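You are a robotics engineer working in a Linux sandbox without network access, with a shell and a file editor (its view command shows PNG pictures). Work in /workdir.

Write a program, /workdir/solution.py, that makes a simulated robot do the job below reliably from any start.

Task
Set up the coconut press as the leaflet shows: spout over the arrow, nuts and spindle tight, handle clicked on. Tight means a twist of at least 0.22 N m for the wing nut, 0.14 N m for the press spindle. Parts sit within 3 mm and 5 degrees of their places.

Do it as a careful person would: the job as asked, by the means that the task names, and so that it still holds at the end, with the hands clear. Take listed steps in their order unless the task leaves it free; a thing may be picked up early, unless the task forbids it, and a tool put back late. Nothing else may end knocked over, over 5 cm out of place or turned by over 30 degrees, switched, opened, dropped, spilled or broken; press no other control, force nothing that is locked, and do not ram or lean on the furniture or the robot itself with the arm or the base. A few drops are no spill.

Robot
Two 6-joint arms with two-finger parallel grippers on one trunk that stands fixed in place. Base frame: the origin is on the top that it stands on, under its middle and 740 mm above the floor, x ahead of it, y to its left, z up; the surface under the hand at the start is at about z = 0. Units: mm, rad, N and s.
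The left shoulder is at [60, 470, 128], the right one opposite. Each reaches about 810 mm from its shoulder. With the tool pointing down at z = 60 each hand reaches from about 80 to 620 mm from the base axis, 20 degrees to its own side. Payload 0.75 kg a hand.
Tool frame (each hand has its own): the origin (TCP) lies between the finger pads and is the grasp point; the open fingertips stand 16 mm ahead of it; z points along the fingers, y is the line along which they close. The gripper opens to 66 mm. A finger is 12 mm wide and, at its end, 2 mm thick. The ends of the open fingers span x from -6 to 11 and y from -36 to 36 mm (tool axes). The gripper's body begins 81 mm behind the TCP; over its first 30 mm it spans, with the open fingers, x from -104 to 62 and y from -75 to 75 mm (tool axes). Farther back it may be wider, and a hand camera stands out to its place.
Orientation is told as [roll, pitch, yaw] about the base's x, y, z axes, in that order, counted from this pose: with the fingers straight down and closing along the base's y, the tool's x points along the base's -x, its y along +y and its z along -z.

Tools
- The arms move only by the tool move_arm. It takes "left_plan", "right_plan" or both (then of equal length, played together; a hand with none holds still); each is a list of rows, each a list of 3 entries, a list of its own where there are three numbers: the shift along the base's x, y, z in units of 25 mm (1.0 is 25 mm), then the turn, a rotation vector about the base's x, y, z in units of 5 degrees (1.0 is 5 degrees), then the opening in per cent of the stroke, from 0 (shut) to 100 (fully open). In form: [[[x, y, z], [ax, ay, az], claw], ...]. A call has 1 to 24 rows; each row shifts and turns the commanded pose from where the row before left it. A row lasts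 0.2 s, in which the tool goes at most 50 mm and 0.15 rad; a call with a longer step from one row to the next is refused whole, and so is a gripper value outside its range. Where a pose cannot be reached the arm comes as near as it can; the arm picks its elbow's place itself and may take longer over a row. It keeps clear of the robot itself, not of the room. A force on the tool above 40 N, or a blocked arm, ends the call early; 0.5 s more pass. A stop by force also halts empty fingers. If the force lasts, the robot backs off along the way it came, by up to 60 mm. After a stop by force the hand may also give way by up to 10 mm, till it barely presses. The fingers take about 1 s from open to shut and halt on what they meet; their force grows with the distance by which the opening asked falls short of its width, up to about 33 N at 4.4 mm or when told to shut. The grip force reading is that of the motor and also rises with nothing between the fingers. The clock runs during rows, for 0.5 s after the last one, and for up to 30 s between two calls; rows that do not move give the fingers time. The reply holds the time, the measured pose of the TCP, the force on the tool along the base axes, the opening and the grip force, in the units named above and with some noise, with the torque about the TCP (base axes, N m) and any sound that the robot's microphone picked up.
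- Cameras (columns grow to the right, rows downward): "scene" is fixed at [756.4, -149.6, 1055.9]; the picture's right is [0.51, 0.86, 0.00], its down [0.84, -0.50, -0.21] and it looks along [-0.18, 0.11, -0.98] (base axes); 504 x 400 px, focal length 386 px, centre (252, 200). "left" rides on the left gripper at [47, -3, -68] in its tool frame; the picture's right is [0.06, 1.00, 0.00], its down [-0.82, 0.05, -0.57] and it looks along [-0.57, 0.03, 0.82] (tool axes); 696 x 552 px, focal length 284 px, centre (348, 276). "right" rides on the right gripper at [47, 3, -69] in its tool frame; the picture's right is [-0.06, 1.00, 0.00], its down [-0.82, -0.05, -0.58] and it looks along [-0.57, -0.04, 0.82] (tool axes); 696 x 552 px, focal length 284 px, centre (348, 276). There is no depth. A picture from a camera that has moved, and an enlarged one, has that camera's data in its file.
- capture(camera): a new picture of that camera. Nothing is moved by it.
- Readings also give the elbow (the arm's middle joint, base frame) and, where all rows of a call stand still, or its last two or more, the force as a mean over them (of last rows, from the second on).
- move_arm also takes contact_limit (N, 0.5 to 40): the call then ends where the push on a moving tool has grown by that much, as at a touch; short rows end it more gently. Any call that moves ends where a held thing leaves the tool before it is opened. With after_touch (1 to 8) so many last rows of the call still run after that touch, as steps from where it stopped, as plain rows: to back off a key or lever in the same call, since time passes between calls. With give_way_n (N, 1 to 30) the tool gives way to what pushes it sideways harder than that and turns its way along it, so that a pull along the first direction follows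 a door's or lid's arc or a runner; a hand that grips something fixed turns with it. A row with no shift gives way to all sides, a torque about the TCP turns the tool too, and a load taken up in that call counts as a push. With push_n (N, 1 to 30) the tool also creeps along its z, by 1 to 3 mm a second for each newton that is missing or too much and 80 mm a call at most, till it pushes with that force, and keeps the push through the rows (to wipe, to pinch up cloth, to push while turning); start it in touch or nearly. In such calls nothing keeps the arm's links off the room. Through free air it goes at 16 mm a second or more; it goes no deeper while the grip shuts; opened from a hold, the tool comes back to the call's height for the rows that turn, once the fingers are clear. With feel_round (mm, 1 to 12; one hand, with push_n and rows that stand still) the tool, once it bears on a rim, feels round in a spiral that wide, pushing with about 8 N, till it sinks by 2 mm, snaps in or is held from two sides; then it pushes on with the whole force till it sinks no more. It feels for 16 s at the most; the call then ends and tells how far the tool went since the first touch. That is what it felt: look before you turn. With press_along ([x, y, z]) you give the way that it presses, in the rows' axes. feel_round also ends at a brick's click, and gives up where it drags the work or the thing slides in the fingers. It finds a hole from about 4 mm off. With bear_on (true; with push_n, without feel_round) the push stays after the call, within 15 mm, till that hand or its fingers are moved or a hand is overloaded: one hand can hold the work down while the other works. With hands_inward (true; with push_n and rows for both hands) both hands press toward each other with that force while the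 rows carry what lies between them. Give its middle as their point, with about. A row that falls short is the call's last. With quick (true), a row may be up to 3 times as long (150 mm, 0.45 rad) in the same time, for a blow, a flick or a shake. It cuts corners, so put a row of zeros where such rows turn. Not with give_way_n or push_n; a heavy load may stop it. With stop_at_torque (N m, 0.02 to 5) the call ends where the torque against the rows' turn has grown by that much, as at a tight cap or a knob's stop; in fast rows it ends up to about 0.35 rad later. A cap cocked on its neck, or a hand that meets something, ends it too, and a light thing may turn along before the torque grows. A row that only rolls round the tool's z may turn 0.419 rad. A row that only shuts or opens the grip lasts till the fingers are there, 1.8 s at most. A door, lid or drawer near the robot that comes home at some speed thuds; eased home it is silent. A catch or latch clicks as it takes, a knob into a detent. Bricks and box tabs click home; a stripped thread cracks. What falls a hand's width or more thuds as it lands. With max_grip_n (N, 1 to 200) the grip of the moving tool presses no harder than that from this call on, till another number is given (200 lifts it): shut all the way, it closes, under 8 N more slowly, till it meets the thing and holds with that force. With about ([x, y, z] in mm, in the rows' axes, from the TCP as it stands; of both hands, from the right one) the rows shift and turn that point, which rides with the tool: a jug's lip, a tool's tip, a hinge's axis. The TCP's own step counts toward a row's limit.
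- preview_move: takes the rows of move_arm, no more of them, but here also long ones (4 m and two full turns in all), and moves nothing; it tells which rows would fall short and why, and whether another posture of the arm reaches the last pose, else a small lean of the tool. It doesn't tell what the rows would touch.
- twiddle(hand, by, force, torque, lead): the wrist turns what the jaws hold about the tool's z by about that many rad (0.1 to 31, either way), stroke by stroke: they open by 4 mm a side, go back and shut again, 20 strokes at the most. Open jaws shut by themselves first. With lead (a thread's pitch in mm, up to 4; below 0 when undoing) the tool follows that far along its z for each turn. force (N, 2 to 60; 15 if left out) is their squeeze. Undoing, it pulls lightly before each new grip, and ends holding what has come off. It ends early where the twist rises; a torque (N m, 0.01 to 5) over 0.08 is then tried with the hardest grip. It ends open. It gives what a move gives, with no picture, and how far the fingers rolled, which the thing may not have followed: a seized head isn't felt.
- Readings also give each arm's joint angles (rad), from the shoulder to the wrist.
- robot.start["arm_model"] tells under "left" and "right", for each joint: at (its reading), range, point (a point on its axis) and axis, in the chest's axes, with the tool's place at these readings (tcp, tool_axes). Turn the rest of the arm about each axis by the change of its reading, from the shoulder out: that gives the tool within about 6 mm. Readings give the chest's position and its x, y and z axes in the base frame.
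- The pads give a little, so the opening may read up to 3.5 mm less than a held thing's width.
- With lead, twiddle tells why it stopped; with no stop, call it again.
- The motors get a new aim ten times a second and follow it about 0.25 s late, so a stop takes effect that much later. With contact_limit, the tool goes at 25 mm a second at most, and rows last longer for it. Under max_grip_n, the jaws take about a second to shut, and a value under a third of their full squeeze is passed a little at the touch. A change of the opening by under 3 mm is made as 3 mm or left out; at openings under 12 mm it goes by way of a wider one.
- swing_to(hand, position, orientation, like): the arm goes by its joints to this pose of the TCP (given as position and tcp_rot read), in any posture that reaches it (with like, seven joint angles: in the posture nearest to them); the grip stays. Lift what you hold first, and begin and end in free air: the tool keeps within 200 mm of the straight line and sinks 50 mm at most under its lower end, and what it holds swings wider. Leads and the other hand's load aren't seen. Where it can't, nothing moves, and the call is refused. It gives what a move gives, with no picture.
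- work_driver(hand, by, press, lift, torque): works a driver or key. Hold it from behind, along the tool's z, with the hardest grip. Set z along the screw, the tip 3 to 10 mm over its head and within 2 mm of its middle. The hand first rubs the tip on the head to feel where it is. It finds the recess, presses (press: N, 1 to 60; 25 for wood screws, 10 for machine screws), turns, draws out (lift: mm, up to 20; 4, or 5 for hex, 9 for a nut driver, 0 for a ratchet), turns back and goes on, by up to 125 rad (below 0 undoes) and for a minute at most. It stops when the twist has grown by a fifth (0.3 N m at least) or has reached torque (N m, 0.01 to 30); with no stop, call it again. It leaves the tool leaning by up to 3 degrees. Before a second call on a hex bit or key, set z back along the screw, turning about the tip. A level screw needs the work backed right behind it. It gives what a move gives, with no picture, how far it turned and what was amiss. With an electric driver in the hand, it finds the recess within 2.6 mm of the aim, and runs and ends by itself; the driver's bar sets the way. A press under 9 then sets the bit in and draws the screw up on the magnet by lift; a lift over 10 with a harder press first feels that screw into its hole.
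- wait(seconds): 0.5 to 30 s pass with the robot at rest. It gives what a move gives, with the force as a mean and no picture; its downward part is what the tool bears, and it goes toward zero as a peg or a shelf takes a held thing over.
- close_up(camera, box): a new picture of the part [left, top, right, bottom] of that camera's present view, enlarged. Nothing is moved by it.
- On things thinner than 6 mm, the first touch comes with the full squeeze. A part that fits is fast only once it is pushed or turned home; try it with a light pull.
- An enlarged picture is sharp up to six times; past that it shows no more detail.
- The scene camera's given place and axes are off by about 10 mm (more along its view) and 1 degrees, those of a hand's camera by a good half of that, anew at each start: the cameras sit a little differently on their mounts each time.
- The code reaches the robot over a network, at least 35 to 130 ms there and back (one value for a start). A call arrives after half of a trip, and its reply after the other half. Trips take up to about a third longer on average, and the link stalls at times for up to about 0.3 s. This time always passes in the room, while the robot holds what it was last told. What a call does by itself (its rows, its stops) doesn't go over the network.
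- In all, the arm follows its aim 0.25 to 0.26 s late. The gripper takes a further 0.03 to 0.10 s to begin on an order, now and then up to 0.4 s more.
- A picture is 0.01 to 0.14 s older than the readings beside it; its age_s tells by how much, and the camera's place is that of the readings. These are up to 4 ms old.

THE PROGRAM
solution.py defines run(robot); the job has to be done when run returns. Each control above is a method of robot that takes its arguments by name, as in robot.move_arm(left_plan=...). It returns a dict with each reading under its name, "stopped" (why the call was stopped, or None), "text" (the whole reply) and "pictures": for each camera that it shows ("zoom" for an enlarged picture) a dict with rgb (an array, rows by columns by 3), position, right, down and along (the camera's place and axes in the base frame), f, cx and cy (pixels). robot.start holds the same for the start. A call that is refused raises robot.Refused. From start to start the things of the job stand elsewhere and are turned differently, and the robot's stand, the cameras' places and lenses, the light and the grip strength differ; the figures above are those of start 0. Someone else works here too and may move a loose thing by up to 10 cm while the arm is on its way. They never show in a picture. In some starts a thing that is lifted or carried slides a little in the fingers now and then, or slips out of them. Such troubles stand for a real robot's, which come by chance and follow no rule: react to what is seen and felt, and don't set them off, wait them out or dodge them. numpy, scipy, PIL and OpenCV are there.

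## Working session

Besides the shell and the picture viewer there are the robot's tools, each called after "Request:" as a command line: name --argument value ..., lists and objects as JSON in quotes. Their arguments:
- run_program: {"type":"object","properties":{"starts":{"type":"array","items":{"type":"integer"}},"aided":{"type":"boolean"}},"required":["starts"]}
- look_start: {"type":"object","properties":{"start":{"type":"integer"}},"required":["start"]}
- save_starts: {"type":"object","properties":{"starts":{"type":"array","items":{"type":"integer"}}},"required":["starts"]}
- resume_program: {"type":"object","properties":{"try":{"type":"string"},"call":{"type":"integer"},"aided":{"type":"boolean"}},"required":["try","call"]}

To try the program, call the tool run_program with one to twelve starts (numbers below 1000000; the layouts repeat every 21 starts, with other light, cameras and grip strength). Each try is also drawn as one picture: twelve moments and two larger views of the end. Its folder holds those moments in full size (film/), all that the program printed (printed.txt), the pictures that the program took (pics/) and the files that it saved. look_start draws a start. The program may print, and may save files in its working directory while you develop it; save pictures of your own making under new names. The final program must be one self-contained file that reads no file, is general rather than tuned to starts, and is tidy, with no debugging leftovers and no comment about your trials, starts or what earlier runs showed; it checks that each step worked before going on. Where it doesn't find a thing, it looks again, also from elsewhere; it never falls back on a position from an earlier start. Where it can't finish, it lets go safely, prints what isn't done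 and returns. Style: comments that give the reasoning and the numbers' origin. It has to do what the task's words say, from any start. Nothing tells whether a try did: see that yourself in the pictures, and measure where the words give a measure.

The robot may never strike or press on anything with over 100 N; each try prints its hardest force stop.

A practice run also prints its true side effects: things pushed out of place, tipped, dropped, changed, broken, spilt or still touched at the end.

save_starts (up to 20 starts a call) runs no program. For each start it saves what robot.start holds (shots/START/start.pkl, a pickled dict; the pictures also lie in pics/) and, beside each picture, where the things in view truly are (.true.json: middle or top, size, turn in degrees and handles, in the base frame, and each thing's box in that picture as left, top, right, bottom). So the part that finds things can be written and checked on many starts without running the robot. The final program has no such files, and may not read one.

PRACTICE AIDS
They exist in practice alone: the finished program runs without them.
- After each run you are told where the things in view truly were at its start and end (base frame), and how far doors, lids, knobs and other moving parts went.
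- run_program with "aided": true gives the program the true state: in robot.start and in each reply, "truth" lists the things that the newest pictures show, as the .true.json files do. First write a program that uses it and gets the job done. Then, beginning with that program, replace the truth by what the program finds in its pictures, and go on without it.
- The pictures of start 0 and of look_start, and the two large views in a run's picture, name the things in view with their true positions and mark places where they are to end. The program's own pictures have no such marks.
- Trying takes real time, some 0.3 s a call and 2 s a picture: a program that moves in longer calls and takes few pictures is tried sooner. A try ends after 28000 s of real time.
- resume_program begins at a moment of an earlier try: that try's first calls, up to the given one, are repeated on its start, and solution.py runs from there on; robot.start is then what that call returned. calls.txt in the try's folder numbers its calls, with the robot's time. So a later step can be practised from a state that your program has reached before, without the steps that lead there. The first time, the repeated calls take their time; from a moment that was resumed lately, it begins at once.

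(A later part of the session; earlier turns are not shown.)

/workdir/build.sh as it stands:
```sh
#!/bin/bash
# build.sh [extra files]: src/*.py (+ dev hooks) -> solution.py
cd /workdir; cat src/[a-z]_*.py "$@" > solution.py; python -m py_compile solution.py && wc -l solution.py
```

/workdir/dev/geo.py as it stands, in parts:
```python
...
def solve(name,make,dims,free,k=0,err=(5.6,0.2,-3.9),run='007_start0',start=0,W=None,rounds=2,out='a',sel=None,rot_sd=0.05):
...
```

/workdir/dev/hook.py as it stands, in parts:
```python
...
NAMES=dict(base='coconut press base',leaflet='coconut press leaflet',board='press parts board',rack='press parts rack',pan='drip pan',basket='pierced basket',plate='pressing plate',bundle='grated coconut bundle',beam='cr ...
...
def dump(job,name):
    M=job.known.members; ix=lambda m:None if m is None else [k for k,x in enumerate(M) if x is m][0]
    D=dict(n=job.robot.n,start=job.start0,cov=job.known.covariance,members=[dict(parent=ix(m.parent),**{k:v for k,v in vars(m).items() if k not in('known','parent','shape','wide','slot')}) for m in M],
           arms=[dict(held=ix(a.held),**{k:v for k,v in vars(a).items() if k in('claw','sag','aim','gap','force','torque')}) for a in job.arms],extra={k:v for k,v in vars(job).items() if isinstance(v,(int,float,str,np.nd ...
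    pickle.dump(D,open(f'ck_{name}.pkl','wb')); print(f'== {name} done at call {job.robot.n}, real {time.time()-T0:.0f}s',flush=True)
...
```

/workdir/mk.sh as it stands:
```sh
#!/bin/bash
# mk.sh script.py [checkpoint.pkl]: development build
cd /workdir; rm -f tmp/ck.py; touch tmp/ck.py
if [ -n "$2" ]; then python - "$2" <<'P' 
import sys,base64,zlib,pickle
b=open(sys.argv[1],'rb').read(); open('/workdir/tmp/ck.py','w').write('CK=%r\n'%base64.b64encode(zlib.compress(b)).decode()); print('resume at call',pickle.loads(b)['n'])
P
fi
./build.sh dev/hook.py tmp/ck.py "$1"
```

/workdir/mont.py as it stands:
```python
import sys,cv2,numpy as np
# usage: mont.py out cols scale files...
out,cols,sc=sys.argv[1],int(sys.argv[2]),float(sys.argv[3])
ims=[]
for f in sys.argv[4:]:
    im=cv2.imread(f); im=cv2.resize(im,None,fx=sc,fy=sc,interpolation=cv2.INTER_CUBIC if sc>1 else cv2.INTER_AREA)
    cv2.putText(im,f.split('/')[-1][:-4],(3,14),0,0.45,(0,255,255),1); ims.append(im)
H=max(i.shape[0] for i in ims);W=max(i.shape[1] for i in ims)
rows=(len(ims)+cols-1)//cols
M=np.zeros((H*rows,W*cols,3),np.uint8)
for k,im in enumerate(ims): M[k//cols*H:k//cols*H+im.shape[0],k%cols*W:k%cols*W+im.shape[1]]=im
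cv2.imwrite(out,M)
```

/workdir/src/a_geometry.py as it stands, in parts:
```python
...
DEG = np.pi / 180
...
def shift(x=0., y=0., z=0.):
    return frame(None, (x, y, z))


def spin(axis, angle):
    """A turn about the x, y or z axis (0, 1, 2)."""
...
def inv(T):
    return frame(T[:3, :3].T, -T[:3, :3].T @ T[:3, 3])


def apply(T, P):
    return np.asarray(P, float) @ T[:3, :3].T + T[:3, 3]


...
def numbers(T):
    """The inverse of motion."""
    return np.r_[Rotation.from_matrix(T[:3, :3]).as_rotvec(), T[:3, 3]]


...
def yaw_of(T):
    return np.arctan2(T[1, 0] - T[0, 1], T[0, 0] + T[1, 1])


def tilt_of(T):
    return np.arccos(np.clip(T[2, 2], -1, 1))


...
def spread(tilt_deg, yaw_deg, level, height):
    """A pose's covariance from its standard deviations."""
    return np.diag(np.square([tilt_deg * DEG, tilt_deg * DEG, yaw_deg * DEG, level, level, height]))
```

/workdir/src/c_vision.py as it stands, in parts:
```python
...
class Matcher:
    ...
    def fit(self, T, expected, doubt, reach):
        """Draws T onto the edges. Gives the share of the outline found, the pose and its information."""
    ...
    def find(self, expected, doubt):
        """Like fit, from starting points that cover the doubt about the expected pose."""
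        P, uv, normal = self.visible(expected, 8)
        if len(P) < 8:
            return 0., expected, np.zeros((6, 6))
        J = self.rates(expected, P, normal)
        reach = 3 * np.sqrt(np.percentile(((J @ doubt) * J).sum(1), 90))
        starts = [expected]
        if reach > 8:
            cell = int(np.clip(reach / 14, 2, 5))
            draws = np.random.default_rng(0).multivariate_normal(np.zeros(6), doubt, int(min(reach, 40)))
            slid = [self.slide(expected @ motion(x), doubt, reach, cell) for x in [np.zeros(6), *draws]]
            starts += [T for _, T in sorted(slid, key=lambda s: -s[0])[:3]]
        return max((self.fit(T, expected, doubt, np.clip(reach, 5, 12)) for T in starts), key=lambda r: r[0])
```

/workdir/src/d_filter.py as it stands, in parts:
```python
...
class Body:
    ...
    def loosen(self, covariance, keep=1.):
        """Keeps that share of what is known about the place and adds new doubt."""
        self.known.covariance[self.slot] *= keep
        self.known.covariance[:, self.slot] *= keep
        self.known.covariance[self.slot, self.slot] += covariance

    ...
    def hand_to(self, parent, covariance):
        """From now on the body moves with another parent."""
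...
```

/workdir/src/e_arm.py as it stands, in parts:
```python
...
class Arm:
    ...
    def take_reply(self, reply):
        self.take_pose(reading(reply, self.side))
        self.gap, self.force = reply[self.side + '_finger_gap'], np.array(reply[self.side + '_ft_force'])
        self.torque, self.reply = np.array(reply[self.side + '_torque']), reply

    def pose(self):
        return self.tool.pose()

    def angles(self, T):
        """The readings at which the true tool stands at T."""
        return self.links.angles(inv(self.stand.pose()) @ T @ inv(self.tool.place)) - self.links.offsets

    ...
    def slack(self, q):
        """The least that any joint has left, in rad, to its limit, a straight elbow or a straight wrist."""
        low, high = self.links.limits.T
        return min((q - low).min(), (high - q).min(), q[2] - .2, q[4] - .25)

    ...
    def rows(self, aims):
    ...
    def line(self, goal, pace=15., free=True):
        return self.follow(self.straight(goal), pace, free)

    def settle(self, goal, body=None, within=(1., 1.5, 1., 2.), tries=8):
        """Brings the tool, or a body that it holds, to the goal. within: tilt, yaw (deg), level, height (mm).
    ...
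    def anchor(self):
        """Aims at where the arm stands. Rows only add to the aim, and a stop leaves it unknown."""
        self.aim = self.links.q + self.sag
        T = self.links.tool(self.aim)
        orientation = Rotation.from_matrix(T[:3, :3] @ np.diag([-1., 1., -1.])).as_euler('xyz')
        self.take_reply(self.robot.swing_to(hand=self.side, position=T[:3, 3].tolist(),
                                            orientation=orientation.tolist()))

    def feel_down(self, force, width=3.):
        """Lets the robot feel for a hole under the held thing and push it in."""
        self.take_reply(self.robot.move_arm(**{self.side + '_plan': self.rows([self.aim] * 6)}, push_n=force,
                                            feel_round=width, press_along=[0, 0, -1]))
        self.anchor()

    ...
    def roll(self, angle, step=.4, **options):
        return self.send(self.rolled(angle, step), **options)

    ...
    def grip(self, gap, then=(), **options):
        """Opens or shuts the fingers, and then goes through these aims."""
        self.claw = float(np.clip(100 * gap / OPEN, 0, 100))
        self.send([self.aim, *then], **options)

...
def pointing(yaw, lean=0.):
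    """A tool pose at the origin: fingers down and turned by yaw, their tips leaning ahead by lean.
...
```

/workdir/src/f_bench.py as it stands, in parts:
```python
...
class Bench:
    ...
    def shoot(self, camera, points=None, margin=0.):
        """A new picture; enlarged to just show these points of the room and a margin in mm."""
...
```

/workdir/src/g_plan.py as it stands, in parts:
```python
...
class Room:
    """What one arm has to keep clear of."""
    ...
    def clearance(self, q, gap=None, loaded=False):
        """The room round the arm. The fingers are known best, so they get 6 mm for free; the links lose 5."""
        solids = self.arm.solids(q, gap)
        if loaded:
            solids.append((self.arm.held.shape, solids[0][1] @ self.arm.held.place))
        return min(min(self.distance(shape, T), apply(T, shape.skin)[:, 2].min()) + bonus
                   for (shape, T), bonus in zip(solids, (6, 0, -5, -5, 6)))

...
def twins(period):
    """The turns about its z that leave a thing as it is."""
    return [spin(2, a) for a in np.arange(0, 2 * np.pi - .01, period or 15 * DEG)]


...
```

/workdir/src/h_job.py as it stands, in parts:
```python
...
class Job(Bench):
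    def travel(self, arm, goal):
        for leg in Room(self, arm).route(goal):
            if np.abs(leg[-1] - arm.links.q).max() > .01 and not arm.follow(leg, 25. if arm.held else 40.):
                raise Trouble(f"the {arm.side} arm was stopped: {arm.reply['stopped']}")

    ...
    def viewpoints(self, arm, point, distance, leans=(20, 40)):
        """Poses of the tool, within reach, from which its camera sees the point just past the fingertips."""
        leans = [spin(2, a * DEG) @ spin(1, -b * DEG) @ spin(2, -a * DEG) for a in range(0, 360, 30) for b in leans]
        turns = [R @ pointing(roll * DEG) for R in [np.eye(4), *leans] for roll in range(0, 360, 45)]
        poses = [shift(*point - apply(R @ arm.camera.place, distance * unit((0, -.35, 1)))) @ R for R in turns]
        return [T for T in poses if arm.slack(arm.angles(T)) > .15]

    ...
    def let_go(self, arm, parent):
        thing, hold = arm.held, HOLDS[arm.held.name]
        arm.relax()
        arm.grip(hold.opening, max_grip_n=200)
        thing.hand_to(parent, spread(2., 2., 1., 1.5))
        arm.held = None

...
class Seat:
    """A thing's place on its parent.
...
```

View /workdir/tmp/m.png

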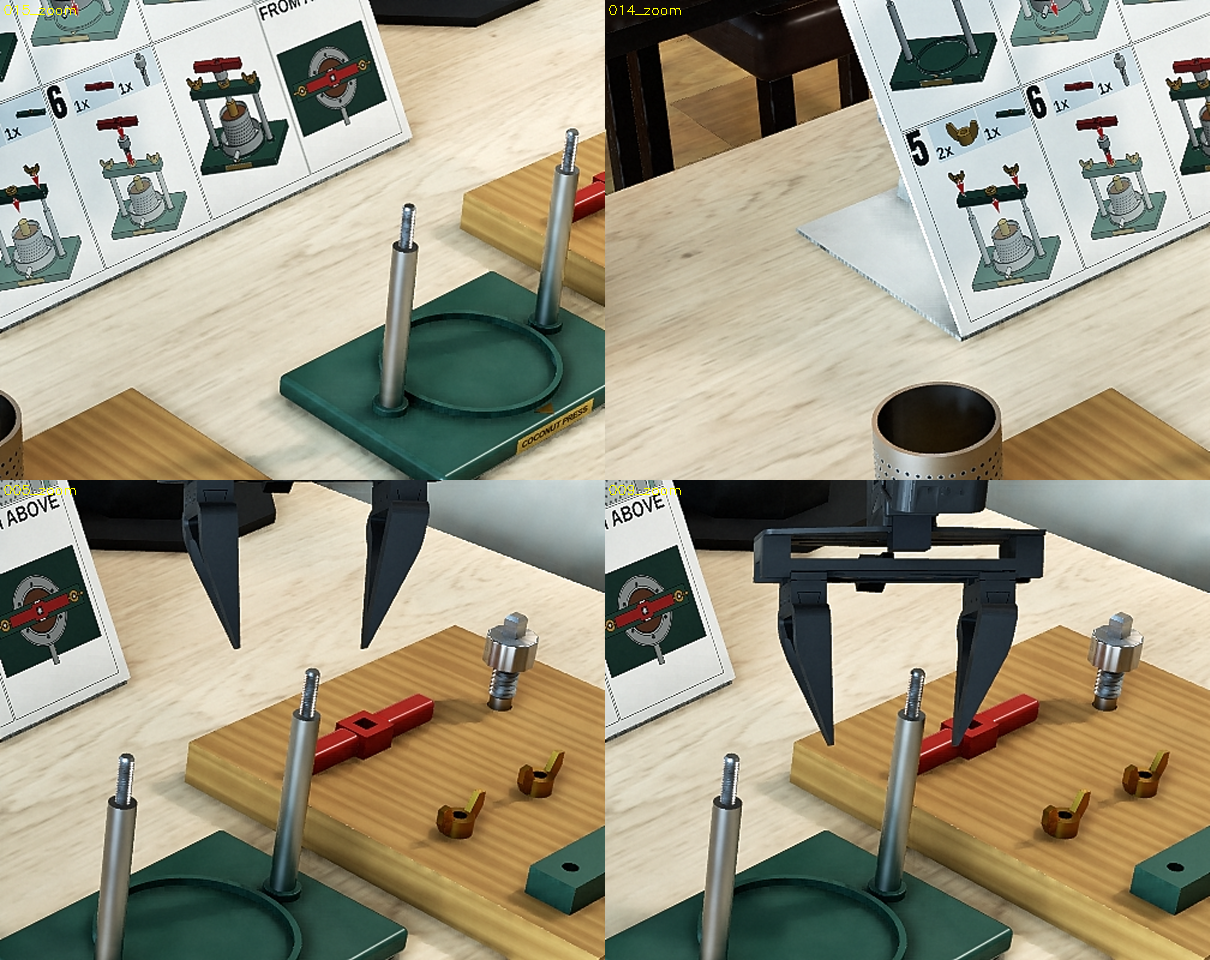

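View /workdir/tmp/m1.png

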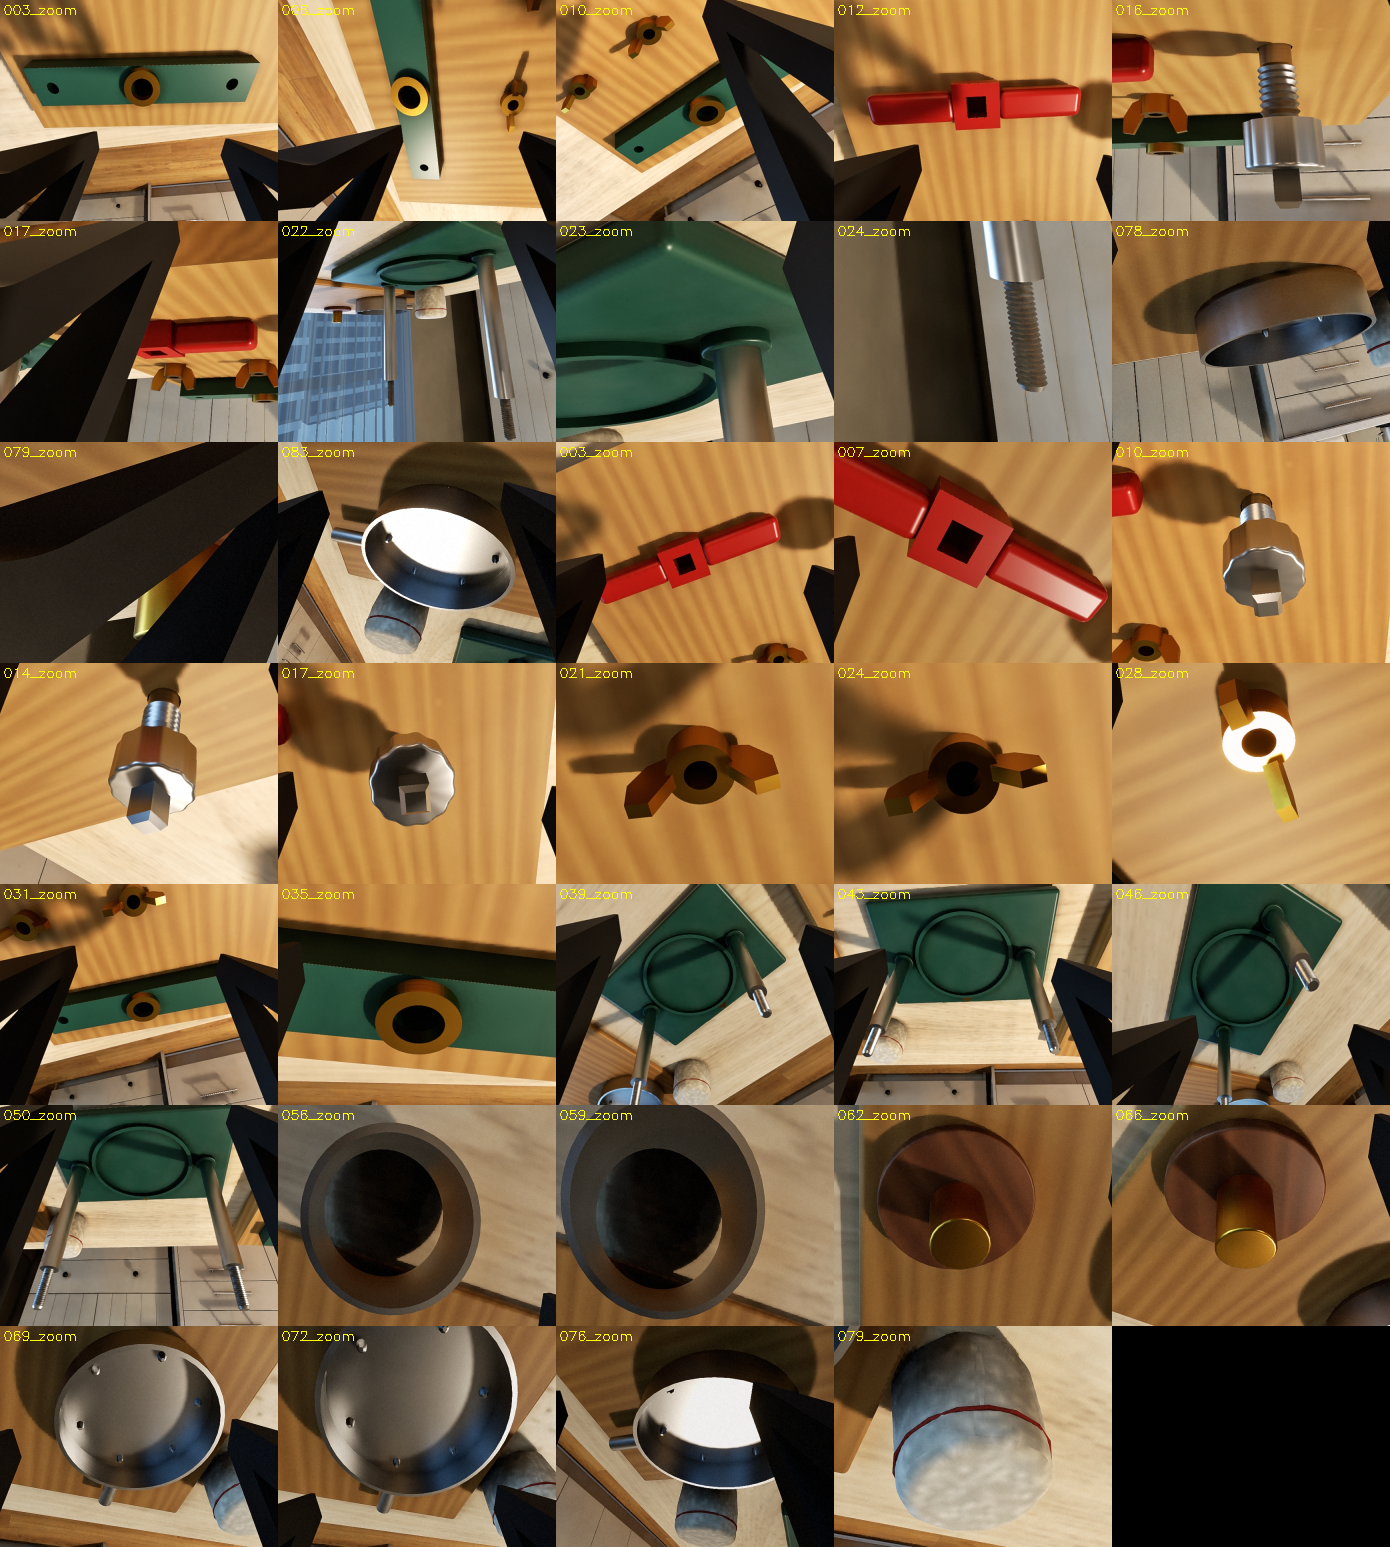

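```bash
cd /workdir && cat > dev/r7.py <<'E'
def script(j):
    arm=j.left; thing=j.handle; eye=j.right
    seat=Seat([j.spindle,j.beam],shift(z=74),np.pi/2,14,26,(1.,1.5,.7,1.5),push=10,spare=9)
    def extra(r): return [l for l in r['text'].split('\n') if not l.startswith(('left_','right_','chest','time','left joints'))]
    arm.take_reply(j.robot.wait(seconds=.5)); eye.anchor()
    pt=apply(seat.pose(),(0,0,0)); room=Room(j,eye)
    poses=[T for T in j.viewpoints(eye,pt,230,(40,50,60,70,80)) if room.clearance(eye.angles(T))>20]
    poses.sort(key=lambda T:abs((T@eye.camera.place)[2,3]-pt[2])); print(len(poses))
    for T in poses:
        try: j.travel(eye,T); print('eye',eye.camera.pose()[:3,3]); break
        except Trouble: pass
    def look(tag):
        thing.loosen(spread(2,2,1,2))
        j.look(eye,thing,j.spindle,j.beam,margin=25); j.look(arm,thing,j.beam,margin=25)
        p=j.shoot(eye.camera,pt[None],25); cv2.imwrite(f'gap_{j.robot.n}_{tag}.png',p.im)
        x=inv(seat.pose())@thing.pose(); print(tag,'  handle',x[:3,3],tilt_of(x)/DEG,yaw_of(x)/DEG,[(t['centre'],t['yaw'],t['tilt']) for t in j.robot.truth if t['name'] in (NAMES['handle'],NAMES['spindle'])])
    def press(F,way,n):
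        r=j.robot.move_arm(**{arm.side+'_plan':arm.rows([arm.aim]*n)},push_n=F,press_along=[0,0,way]); arm.take_reply(r); print('  press',-way*F,r['time'],arm.force,r['left_mean force'],r['left_position'],r['left_tcp_rot'],extra(r))
    def regrip():
        j.let_go(arm,j.spindle); look('open')
        point=apply(thing.pose(),(0,0,8)); away=spin(2,np.arctan2(*(point-arm.links.shoulder)[1::-1]))
        for lean in np.arange(0,30)*DEG:
            T=min([shift(*point)@away@spin(1,-lean)@inv(away)@pointing(yaw_of(thing.pose()@S))@shift(-3,0,5-16) for S in twins(np.pi)],key=lambda T:abs(arm.angles(T)[5]))
            if arm.slack(arm.angles(T))>.15: break
        print('lean',lean/DEG); arm.line(T,5.); j.look(arm,thing,j.beam,margin=25); arm.settle(T,within=(1.5,1.5,1,1.5)); arm.grip(0); thing.hand_to(arm.tool,spread(2,2,1,1)); arm.held=thing; arm.anchor()
    def pull():
        z0=arm.pose()[2,3]
        for F in (2,4,6,9,12,16,20,25):
            press(F,1,10)
            if arm.pose()[2,3]-z0>3: break
        arm.anchor(); look('pulled')
    arm.feel_down(4); look('feel'); regrip(); dump(j,'regrip'); pull()
    for F in (10,18,26):
        arm.settle(seat.pose()@min(twins(np.pi/2),key=lambda S:abs(yaw_of(inv(seat.pose()@S)@thing.pose())))@shift(z=17),thing,seat.within)
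        arm.feel_down(4); look('feel')
        press(F,-1,20); look(f'push{F}'); arm.anchor(); regrip(); pull()
E
./mk.sh dev/r7.py runs/025_start1/ck_hon.pkl
```

```text
resume at call 691
1677 solution.py
```

Request:
resume_program --try "025_start1" --call 688 --aided true

```text
start 1: the program ran to its end; ended at 1349 s after 97 calls; force stops 0; side effects: press spindle is still touched; picture: runs/029_start1/film.png
truly, at the start (base frame, mm): coconut press base middle [530.0, 59.0, 80.0], turned 88.0 degrees; drip pan middle [599.0, -180.0, 23.0], turned 90.0 degrees; pierced basket middle [399.0, -335.0, 45.0], turned -38.0 degrees; grated coconut bundle middle [646.0, -292.0, 38.0], turned 78.0 degrees; pressing plate middle [527.0, -306.0, 28.0], turned 15.0 degrees; cross beam middle [656.0, 329.0, 41.0], turned 92.0 degrees; wing nut middle [578.0, 262.0, 40.0], turned 92.0 degrees; wing nut middle [576.0, 336.0, 40.0], turned 92.0 degrees; press spindle middle [493.0, 404.0, 49.0], turned 92.0 degrees; red press handle middle [477.0, 293.0, 37.0], turned 92.0 degrees; coconut press leaflet middle [178.0, 41.0, 133.0], turned 88.0 degrees; press parts rack middle [555.0, 346.0, 15.0], turned 92.0 degrees; press parts board middle [530.0, -235.0, 5.0], turned 90.0 degrees
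truly, at the end (base frame, mm): coconut press base middle [349.0, 13.0, 80.0], turned 88.0 degrees; drip pan middle [364.0, 12.0, 31.0], turned 87.0 degrees; pierced basket middle [350.0, 13.0, 57.0], turned 68.0 degrees; pressing plate middle [350.0, 13.0, 95.0], turned -50.0 degrees; cross beam middle [349.0, 13.0, 145.0], turned 87.0 degrees; wing nut middle [352.0, 85.0, 162.0], turned 36.0 degrees; wing nut middle [346.0, -59.0, 162.0], turned 17.0 degrees; press spindle middle [349.0, 13.0, 158.0], turned 34.0 degrees; red press handle middle [349.0, 13.0, 196.0], turned 124.0 degrees; coconut press leaflet middle [178.0, 41.0, 133.0], turned 88.0 degrees; press parts board middle [530.0, -235.0, 5.0], turned 90.0 degrees; press parts rack middle [555.0, 346.0, 15.0], turned 92.0 degrees
.6 tilt 2.3/0
   [772] right sees spindle 0.30 n63 NO moved [ 0.  -0.   0.1] [ 0.  0. -0.] err [-2.9 -2.9  0.1] yaw -0.5 tilt 0.6/0
   [773] left sees handle 0.30 n193 NO moved [-0.5  0.1  3.1] [2.2 5.2 2.2] err [ -5.7  -3.7 -14.7] yaw -6.6 tilt 2.3/0
open   handle [ -1.   -2.6 -14.7] 2.8506643455911758 -6.085430063506984 [([349.0, 13.0, 158.0], 34.0, 0), ([349.0, 13.0, 196.0], 124.0, 0)]
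lean 3.0
   [776] left sees handle 0.29 n197 NO moved [-0.9  0.3  2.5] [2.9 6.1 4. ] err [ -5.7  -3.7 -14.6] yaw -6.6 tilt 2.3/0
  press -2 1334.4 [ -4.2   5.1 -12.6] [-0.56, 1.01, -5.07] [352.9, 16.1, 193.1] [-0.035, -0.025, -1.049] []
  press -4 1337.0 [ 4.9 -6.   2.8] [0.57, -0.57, -4.72] [352.9, 16.2, 193.0] [-0.035, -0.019, -1.049] []
  press -6 1339.6 [ -4.3   5.8 -17.5] [-0.58, 1.56, -9.2] [353.4, 15.9, 193.7] [-0.035, -0.005, -1.051] []
  press -9 1342.3 [ -4.3   5.7 -19.1] [0.06, 0.99, -10.62] [353.6, 15.8, 193.8] [-0.037, 0.003, -1.052] []
  press -12 1344.1 [ -1.2   2.9 -20.6] [-0.78, 2.04, -14.67] [353.6, 15.9, 193.8] [-0.037, 0.012, -1.052] ['left hand out of reach, approached as far as the arm can: row 6 (row 6: the arm is stretched; short by 0.0 mm and 0.0 rad)']
  press -16 1346.0 [ -1.    2.6 -22.1] [0.08, 1.03, -17.35] [353.4, 16.3, 193.7] [-0.037, 0.016, -1.052] ['left hand out of reach, approached as far as the arm can: row 6 (row 6: the arm is stretched; short by 0.0 mm and 0.0 rad)']
  press -20 1348.2 [  3.2  -5.5 -17.8] [0.58, 0.4, -20.98] [353.5, 16.2, 193.7] [-0.037, 0.016, -1.052] ['left hand out of reach, approached as far as the arm can: row 8 (row 8: the arm is stretched; short by 0.0 mm and 0.0 rad)']
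Traceback (most recent call last):
  File "solution.py", line 1639, in run
    try: script(job)
         ~~~~~~^^^^^
  File "solution.py", line 1677, in script
    press(F,-1,20); look(f'push{F}'); arm.anchor(); regrip(); pull()
                                                              ~~~~^^
  File "solution.py", line 1670, in pull
    press(F,1,10)
    ~~~~~^^^^^^^^
  File "solution.py", line 1659, in press
    r=j.robot.move_arm(**{arm.side+'_plan':arm.rows([arm.aim]*n)},push_n=F,press_along=[0,0,way]); arm.take_reply(r); print('  press',-way*F,r['time'],arm.force,r['left_mean force'],r['left_position'],r['left_tcp_rot'],extra(r))
                                                                                                                                                                 ~^^^^^^^^^^^^^^^^^^^
KeyError: 'left_mean force'
```

```bash
cd /workdir && grep -v " sees " runs/029_start1/printed.txt | cut -c1-200; python mont.py tmp/m.png 4 0.5 runs/029_start1/gap*.png
```

```text
75
eye [ 300.3 -214.4  183.8]
feel   handle [-1.2  0.4  3.7] 0.23023095749317174 -0.8304183913064217 [([349.0, 13.0, 158.0], 34.0, 0), ([349.0, 14.0, 199.0], 123.0, 1)]
open   handle [-0.8  2.   2.7] 7.28764209899229 -1.323081575623918 [([349.0, 13.0, 158.0], 34.0, 0), ([349.0, 13.0, 197.0], 123.0, 0)]
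lean 5.0
== regrip done at call 710, real 129s
  press -2 1245.3 [-2.7  4.1 -2.8] [-3.86, 5.98, -3.43] [354.1, 15.6, 229.6] [-0.038, -0.08, -0.979] []
pulled   handle [-2.1  0.6 26.8] 0.589614892918353 -1.0773838952987522 [([349.0, 13.0, 158.0], 34.0, 0), ([348.0, 14.0, 222.0], 123.0, 0)]
feel   handle [-0.1  0.5  1.9] 0.1480647571300335 -1.8248649668353432 [([349.0, 13.0, 158.0], 34.0, 0), ([349.0, 13.0, 198.0], 122.0, 1)]
  press 10 1280.8 [-0.1  0.  12.7] [-0.12, -0.1, 10.44] [353.6, 15.2, 207.2] [-0.049, -0.134, -0.974] []
push10   handle [0.2 0.7 1.4] 0.3105364592848307 -1.9579571568260665 [([349.0, 13.0, 158.0], 34.0, 0), ([349.0, 13.0, 197.0], 122.0, 0)]
open   handle [-0.3  0.7  1.7] 0.6298376204094036 -2.0033509438805712 [([349.0, 13.0, 158.0], 34.0, 0), ([349.0, 13.0, 197.0], 122.0, 0)]
lean 5.0
  press -2 1297.1 [-0.7  2.8 -1.3] [-3.68, 5.61, -2.63] [353.6, 16.6, 226.0] [-0.038, -0.065, -0.989] []
pulled   handle [ 1.3  1.  21.9] 0.7729760373601143 -1.8850521928942576 [([349.0, 13.0, 158.0], 34.0, 0), ([350.0, 11.0, 217.0], 122.0, 0)]
   [760] STOPPED stopped in row 6 (left hand): it sank and bears again, or is held from two sides; the commanded pose is now the measured one
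feel   handle [0.1 0.5 3.6] 0.5611557393511443 -0.36157005782988577 [([349.0, 13.0, 158.0], 34.0, 0), ([349.0, 12.0, 199.0], 124.0, 1)]
   [765] heard: snap
  press 18 1318.9 [-3.   3.9 19.1] [-1.47, 2.04, 16.46] [352.6, 17.3, 205.9] [-0.054, -0.122, -0.948] ['heard: snap']
push18   handle [-0.5  0.6 -0. ] 0.3538409218508957 -0.6200010835162453 [([349.0, 13.0, 158.0], 34.0, 0), ([349.0, 13.0, 196.0], 123.0, 0)]
open   handle [ -1.   -2.6 -14.7] 2.8506643455911758 -6.085430063506984 [([349.0, 13.0, 158.0], 34.0, 0), ([349.0, 13.0, 196.0], 124.0, 0)]
lean 3.0
  press -2 1334.4 [ -4.2   5.1 -12.6] [-0.56, 1.01, -5.07] [352.9, 16.1, 193.1] [-0.035, -0.025, -1.049] []
  press -4 1337.0 [ 4.9 -6.   2.8] [0.57, -0.57, -4.72] [352.9, 16.2, 193.0] [-0.035, -0.019, -1.049] []
  press -6 1339.6 [ -4.3   5.8 -17.5] [-0.58, 1.56, -9.2] [353.4, 15.9, 193.7] [-0.035, -0.005, -1.051] []
  press -9 1342.3 [ -4.3   5.7 -19.1] [0.06, 0.99, -10.62] [353.6, 15.8, 193.8] [-0.037, 0.003, -1.052] []
  press -12 1344.1 [ -1.2   2.9 -20.6] [-0.78, 2.04, -14.67] [353.6, 15.9, 193.8] [-0.037, 0.012, -1.052] ['left hand out of reach, approached as far as the arm can: row 6 (row 6: the arm is stretched
  press -16 1346.0 [ -1.    2.6 -22.1] [0.08, 1.03, -17.35] [353.4, 16.3, 193.7] [-0.037, 0.016, -1.052] ['left hand out of reach, approached as far as the arm can: row 6 (row 6: the arm is stretched;
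  press -20 1348.2 [  3.2  -5.5 -17.8] [0.58, 0.4, -20.98] [353.5, 16.2, 193.7] [-0.037, 0.016, -1.052] ['left hand out of reach, approached as far as the arm can: row 8 (row 8: the arm is stretched; 
Traceback (most recent call last):
  File "solution.py", line 1639, in run
    try: script(job)
         ~~~~~~^^^^^
  File "solution.py", line 1677, in script
    press(F,-1,20); look(f'push{F}'); arm.anchor(); regrip(); pull()
                                                              ~~~~^^
  File "solution.py", line 1670, in pull
    press(F,1,10)
    ~~~~~^^^^^^^^
  File "solution.py", line 1659, in press
    r=j.robot.move_arm(**{arm.side+'_plan':arm.rows([arm.aim]*n)},push_n=F,press_along=[0,0,way]); arm.take_reply(r); print('  press',-way*F,r['time'],arm.force,r['left_mean force'],r['left_position']
                                                                                                                                                                 ~^^^^^^^^^^^^^^^^^^^
KeyError: 'left_mean force'
```

```bash
cd /workdir; grep " sees " runs/029_start1/printed.txt | grep handle | cut -c1-200; python mont.py tmp/m.png 3 0.65 runs/029_start1/o0766.jpg runs/029_start1/o0767.jpg runs/029_start1/o0772.jpg runs/029_start1/o0773.jpg runs/029_start1/gap_76*.png; ls runs/029_start1/*.jpg | tr '\n' ' '
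```

```text
   [698] right sees handle 0.68 n84 moved [ 0.6 -1.4  0. ] [-0.8  2.2  1.5] err [-1.8 -2.5  1.6] yaw -0.7 tilt 0.9/1
   [703] right sees handle 0.65 n122 moved [ 7.8  0.3 -0.4] [-0.1  2.  -0.7] err [-2.  -1.9  2. ] yaw -1.0 tilt 6.7/0
   [704] left sees handle 0.65 n198 moved [-0.9 -0.3  0.1] [ 0.3  0.1 -1.6] err [-2.  -1.6  1.8] yaw -0.9 tilt 6.6/0
   [714] left sees handle 0.83 n197 moved [-3.6 -0.  -0.1] [ 0.3 -1.8  0.2] err [-1.8 -1.5  0.9] yaw -0.6 tilt 0.1/0
   [736] right sees handle 0.72 n92 moved [2.7 0.5 0. ] [-1.9  0.6 -1.3] err [-2.2 -2.6  0.8] yaw -0.7 tilt 1.7/0
   [749] right sees handle 0.70 n81 moved [ 1.  -0.1  0. ] [0.6 1.2 0.8] err [-2.1 -1.6  0.7] yaw -0.4 tilt 0.3/0
   [772] right sees handle 0.65 n147 moved [ 2.8  0.5 -5.5] [ -3.7  -2.9 -15.6] err [ -5.7  -3.7 -14.7] yaw -6.6 tilt 2.3/0
   [773] left sees handle 0.30 n193 NO moved [-0.5  0.1  3.1] [2.2 5.2 2.2] err [ -5.7  -3.7 -14.7] yaw -6.6 tilt 2.3/0
   [776] left sees handle 0.29 n197 NO moved [-0.9  0.3  2.5] [2.9 6.1 4. ] err [ -5.7  -3.7 -14.6] yaw -6.6 tilt 2.3/0
runs/029_start1/o0698.jpg runs/029_start1/o0699.jpg runs/029_start1/o0703.jpg runs/029_start1/o0704.jpg runs/029_start1/o0707.jpg runs/029_start1/o0713.jpg runs/029_start1/o0714.jpg runs/029_start1/o0726.jpg runs/029_start1/o0727.jpg runs/029_start1/o0730.jpg runs/029_start1/o0731.jpg runs/029_start1/o0736.jpg runs/029_start1/o0737.jpg runs/029_start1/o0740.jpg runs/029_start1/o0749.jpg runs/029_start1/o0750.jpg runs/029_start1/o0762.jpg runs/029_start1/o0763.jpg runs/029_start1/o0766.jpg runs/029_start1/o0767.jpg runs/029_start1/o0772.jpg runs/029_start1/o0773.jpg runs/029_start1/o0776.jpg 
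```

View /workdir/tmp/m.png

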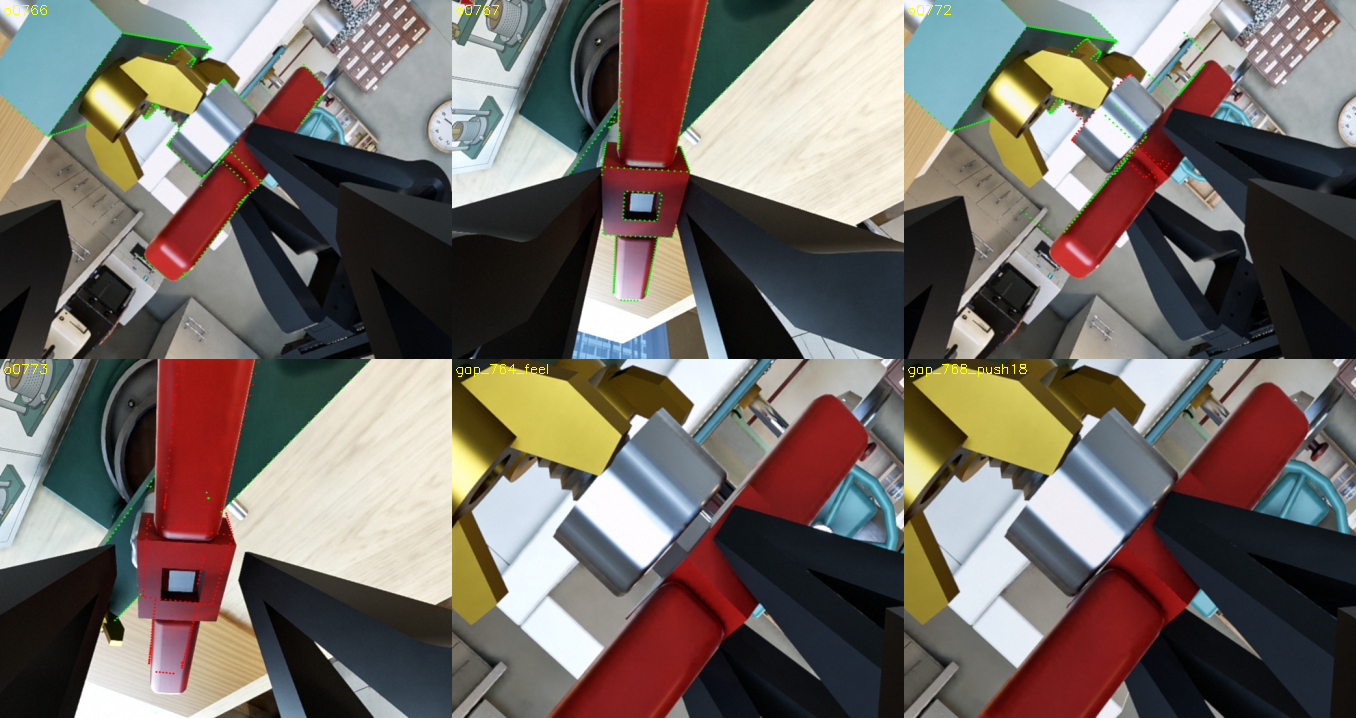

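```bash
cd /workdir && python - <<'E'
import re
s=open('src/c_vision.py').read()
s=s.replace("""        return max((self.fit(T, expected, doubt, np.clip(reach, 5, 12)) for T in starts), key=lambda r: r[0])
""","""
        def worth(found):
            \"\"\"A fit far from the expected pose may lie on the wrong edges, so it has to be that much better.\"\"\"
            way = numbers(inv(expected) @ found[1])
            return found[0] - .015 * way @ np.linalg.solve(doubt + 1e-10 * np.eye(6), way)

        return max((self.fit(T, expected, doubt, np.clip(reach, 5, 12)) for T in starts), key=worth)
""")
open('src/c_vision.py','w').write(s)
E
cat > dev/r7.py <<'E'
def script(j):
    arm=j.left; thing=j.handle; eye=j.right
    seat=Seat([j.spindle,j.beam],shift(z=74),np.pi/2,14,26,(1.,1.5,.7,1.5),push=10,spare=9)
    def extra(r): return [l for l in r['text'].split('\n') if not l.startswith(('left_','right_','chest','time','left joints'))]
    def look(tag):
        thing.loosen(spread(2,2,1,2))
        j.look(arm,thing,j.beam,margin=25)
        x=inv(seat.pose())@thing.pose(); print(tag,'  handle',x[:3,3],tilt_of(x)/DEG,yaw_of(x)/DEG,[(t['centre'],t['yaw'],t['tilt']) for t in j.robot.truth if t['name'] in (NAMES['handle'],NAMES['spindle'])])
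    def press(F,way,n):
        r=j.robot.move_arm(**{arm.side+'_plan':arm.rows([arm.aim]*n)},push_n=F,press_along=[0,0,way]); arm.take_reply(r); print('  press',-way*F,r['time'],arm.force,r.get('left_mean force'),r['left_position'],r['left_tcp_rot'],extra(r)); return r.get('heard')
    arm.roll(.09); look('twisted')
    j.let_go(arm,j.spindle); arm.line(shift(z=20)@arm.pose()); look('up'); arm.grip(16)
    point=apply(thing.pose(),(0,0,16)); away=spin(2,np.arctan2(*(point-arm.links.shoulder)[1::-1]))
    for lean in np.arange(0,30)*DEG:
        T=min([shift(*point)@away@spin(1,-lean)@inv(away)@pointing(yaw_of(thing.pose()@S))@shift(-4,0,-16) for S in twins(np.pi)],key=lambda T:abs(arm.angles(T)[5]))
        if arm.slack(arm.angles(shift(z=10)@T))>.15: break
    print('lean',lean/DEG); arm.settle(shift(z=4)@T,within=(1.5,3,1,1.5))
    for F in (6,10,12,14,16,18,21,24,27):
        if press(F,-1,12): break
    look('pressed'); arm.anchor(); arm.line(shift(z=20)@arm.pose()); look('up')
    # pull test
    arm.grip(40); arm.line(T@shift(1,0,8),5.); arm.settle(T@shift(1,0,8)); arm.grip(0); print(arm.gap); z0=arm.pose()[2,3]
    for F in (3,6,9,12,16):
        press(F,1,10)
        if arm.pose()[2,3]-z0>3: break
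    look('pulled')
E
./mk.sh dev/r7.py runs/029_start1/ck_regrip.pkl
```

```text
resume at call 710
1673 solution.py
```

Request:
resume_program --try "029_start1" --call 710 --aided true

```text
start 1: the program ran to its end; ended at 1291 s after 45 calls; force stops 0; side effects: none; picture: runs/030_start1/film.png
truly, at the start (base frame, mm): coconut press base middle [530.0, 59.0, 80.0], turned 88.0 degrees; drip pan middle [599.0, -180.0, 23.0], turned 90.0 degrees; pierced basket middle [399.0, -335.0, 45.0], turned -38.0 degrees; grated coconut bundle middle [646.0, -292.0, 38.0], turned 78.0 degrees; pressing plate middle [527.0, -306.0, 28.0], turned 15.0 degrees; cross beam middle [656.0, 329.0, 41.0], turned 92.0 degrees; wing nut middle [578.0, 262.0, 40.0], turned 92.0 degrees; wing nut middle [576.0, 336.0, 40.0], turned 92.0 degrees; press spindle middle [493.0, 404.0, 49.0], turned 92.0 degrees; red press handle middle [477.0, 293.0, 37.0], turned 92.0 degrees; coconut press leaflet middle [178.0, 41.0, 133.0], turned 88.0 degrees; press parts rack middle [555.0, 346.0, 15.0], turned 92.0 degrees; press parts board middle [530.0, -235.0, 5.0], turned 90.0 degrees
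truly, at the end (base frame, mm): coconut press base middle [349.0, 13.0, 80.0], turned 88.0 degrees; drip pan middle [364.0, 12.0, 31.0], turned 87.0 degrees; pierced basket middle [350.0, 13.0, 57.0], turned 68.0 degrees; pressing plate middle [350.0, 13.0, 95.0], turned -50.0 degrees; cross beam middle [349.0, 13.0, 145.0], turned 87.0 degrees; wing nut middle [352.0, 85.0, 162.0], turned 36.0 degrees; wing nut middle [346.0, -59.0, 162.0], turned 17.0 degrees; press spindle middle [349.0, 13.0, 158.0], turned 34.0 degrees; red press handle middle [551.0, 39.0, 8.0], turned -65.0 degrees; coconut press leaflet middle [178.0, 41.0, 133.0], turned 88.0 degrees; press parts board middle [530.0, -235.0, 5.0], turned 90.0 degrees
 shoulder); short by 0.0 mm and 0.0 rad)']
  press 16 1266.0 [-0.3  0.5 -1. ] None [289.7, 109.6, 618.3] [0.23, -1.231, -1.288] ['left hand out of reach, approached as far as the arm can: row 1 (row 1: joint 3 at its end (1 is at the shoulder); short by 0.0 mm and 0.0 rad)']
  press 18 1266.9 [0.2 0.6 0.3] None [289.7, 109.6, 618.4] [0.23, -1.231, -1.288] ['left hand out of reach, approached as far as the arm can: row 1 (row 1: joint 3 at its end (1 is at the shoulder); short by 0.0 mm and 0.0 rad)']
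  press 21 1267.7 [0.  0.5 0.7] None [289.7, 109.6, 618.4] [0.23, -1.231, -1.288] ['left hand out of reach, approached as far as the arm can: row 1 (row 1: joint 3 at its end (1 is at the shoulder); short by 0.0 mm and 0.0 rad)']
  press 24 1268.6 [ 0.2 -0.6  1.9] None [289.7, 109.6, 618.4] [0.23, -1.231, -1.288] ['left hand out of reach, approached as far as the arm can: row 1 (row 1: joint 3 at its end (1 is at the shoulder); short by 0.0 mm and 0.0 rad)']
  press 27 1269.4 [ 1.4 -2.7  6.5] None [290.7, 108.2, 616.9] [0.227, -1.229, -1.286] ['left hand out of reach, approached as far as the arm can: row 1 (row 1: joint 3 at its end (1 is at the shoulder); short by 0.0 mm and 0.0 rad)']
   [735] left sees handle 0.00 n0 NO moved [0. 0. 0.] [0. 0. 0.] err [-205.   -25.6  217.7] yaw 2.9 tilt 0.8/180
   [735] left sees beam 0.00 n0 NO moved [0. 0. 0.] [0. 0. 0.] err [-2.5 -2.8  0.5] yaw -0.0 tilt 0.1/0
pressed   handle [-2.9  1.  29.6] 1.3424298021395227 -5.572396565886256 [([349.0, 13.0, 158.0], 34.0, 0), ([551.0, 39.0, 8.0], -65.0, 180)]
   [738] left sees handle 0.00 n0 NO moved [0. 0. 0.] [0. 0. 0.] err [-205.   -25.6  217.7] yaw 2.9 tilt 0.8/180
   [738] left sees beam 0.00 n0 NO moved [0. 0. 0.] [0. 0. 0.] err [-2.5 -2.8  0.5] yaw -0.0 tilt 0.1/0
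up   handle [-2.9  1.  29.6] 1.3424298021395227 -5.572396565886256 [([349.0, 13.0, 158.0], 34.0, 0), ([551.0, 39.0, 8.0], -65.0, 180)]
0.0
  press -3 1290.5 [-0.8 -1.  -2.5] [-0.71, -0.11, -2.85] [270.2, 148.8, 658.9] [0.225, -1.34, -1.23] ['left hand out of reach, approached as far as the arm can: row 2 (row 2: the arm is stretched; short by 0.0 mm and 0.0 rad)']
   [755] left sees handle 0.00 n0 NO moved [0. 0. 0.] [0. 0. 0.] err [-205.   -25.6  217.7] yaw 2.9 tilt 0.8/180
   [755] left sees beam 0.00 n0 NO moved [0. 0. 0.] [0. 0. 0.] err [-2.5 -2.8  0.5] yaw -0.0 tilt 0.1/0
pulled   handle [-2.9  1.  29.6] 1.3424298021395227 -5.572396565886256 [([349.0, 13.0, 158.0], 34.0, 0), ([551.0, 39.0, 8.0], -65.0, 180)]
```

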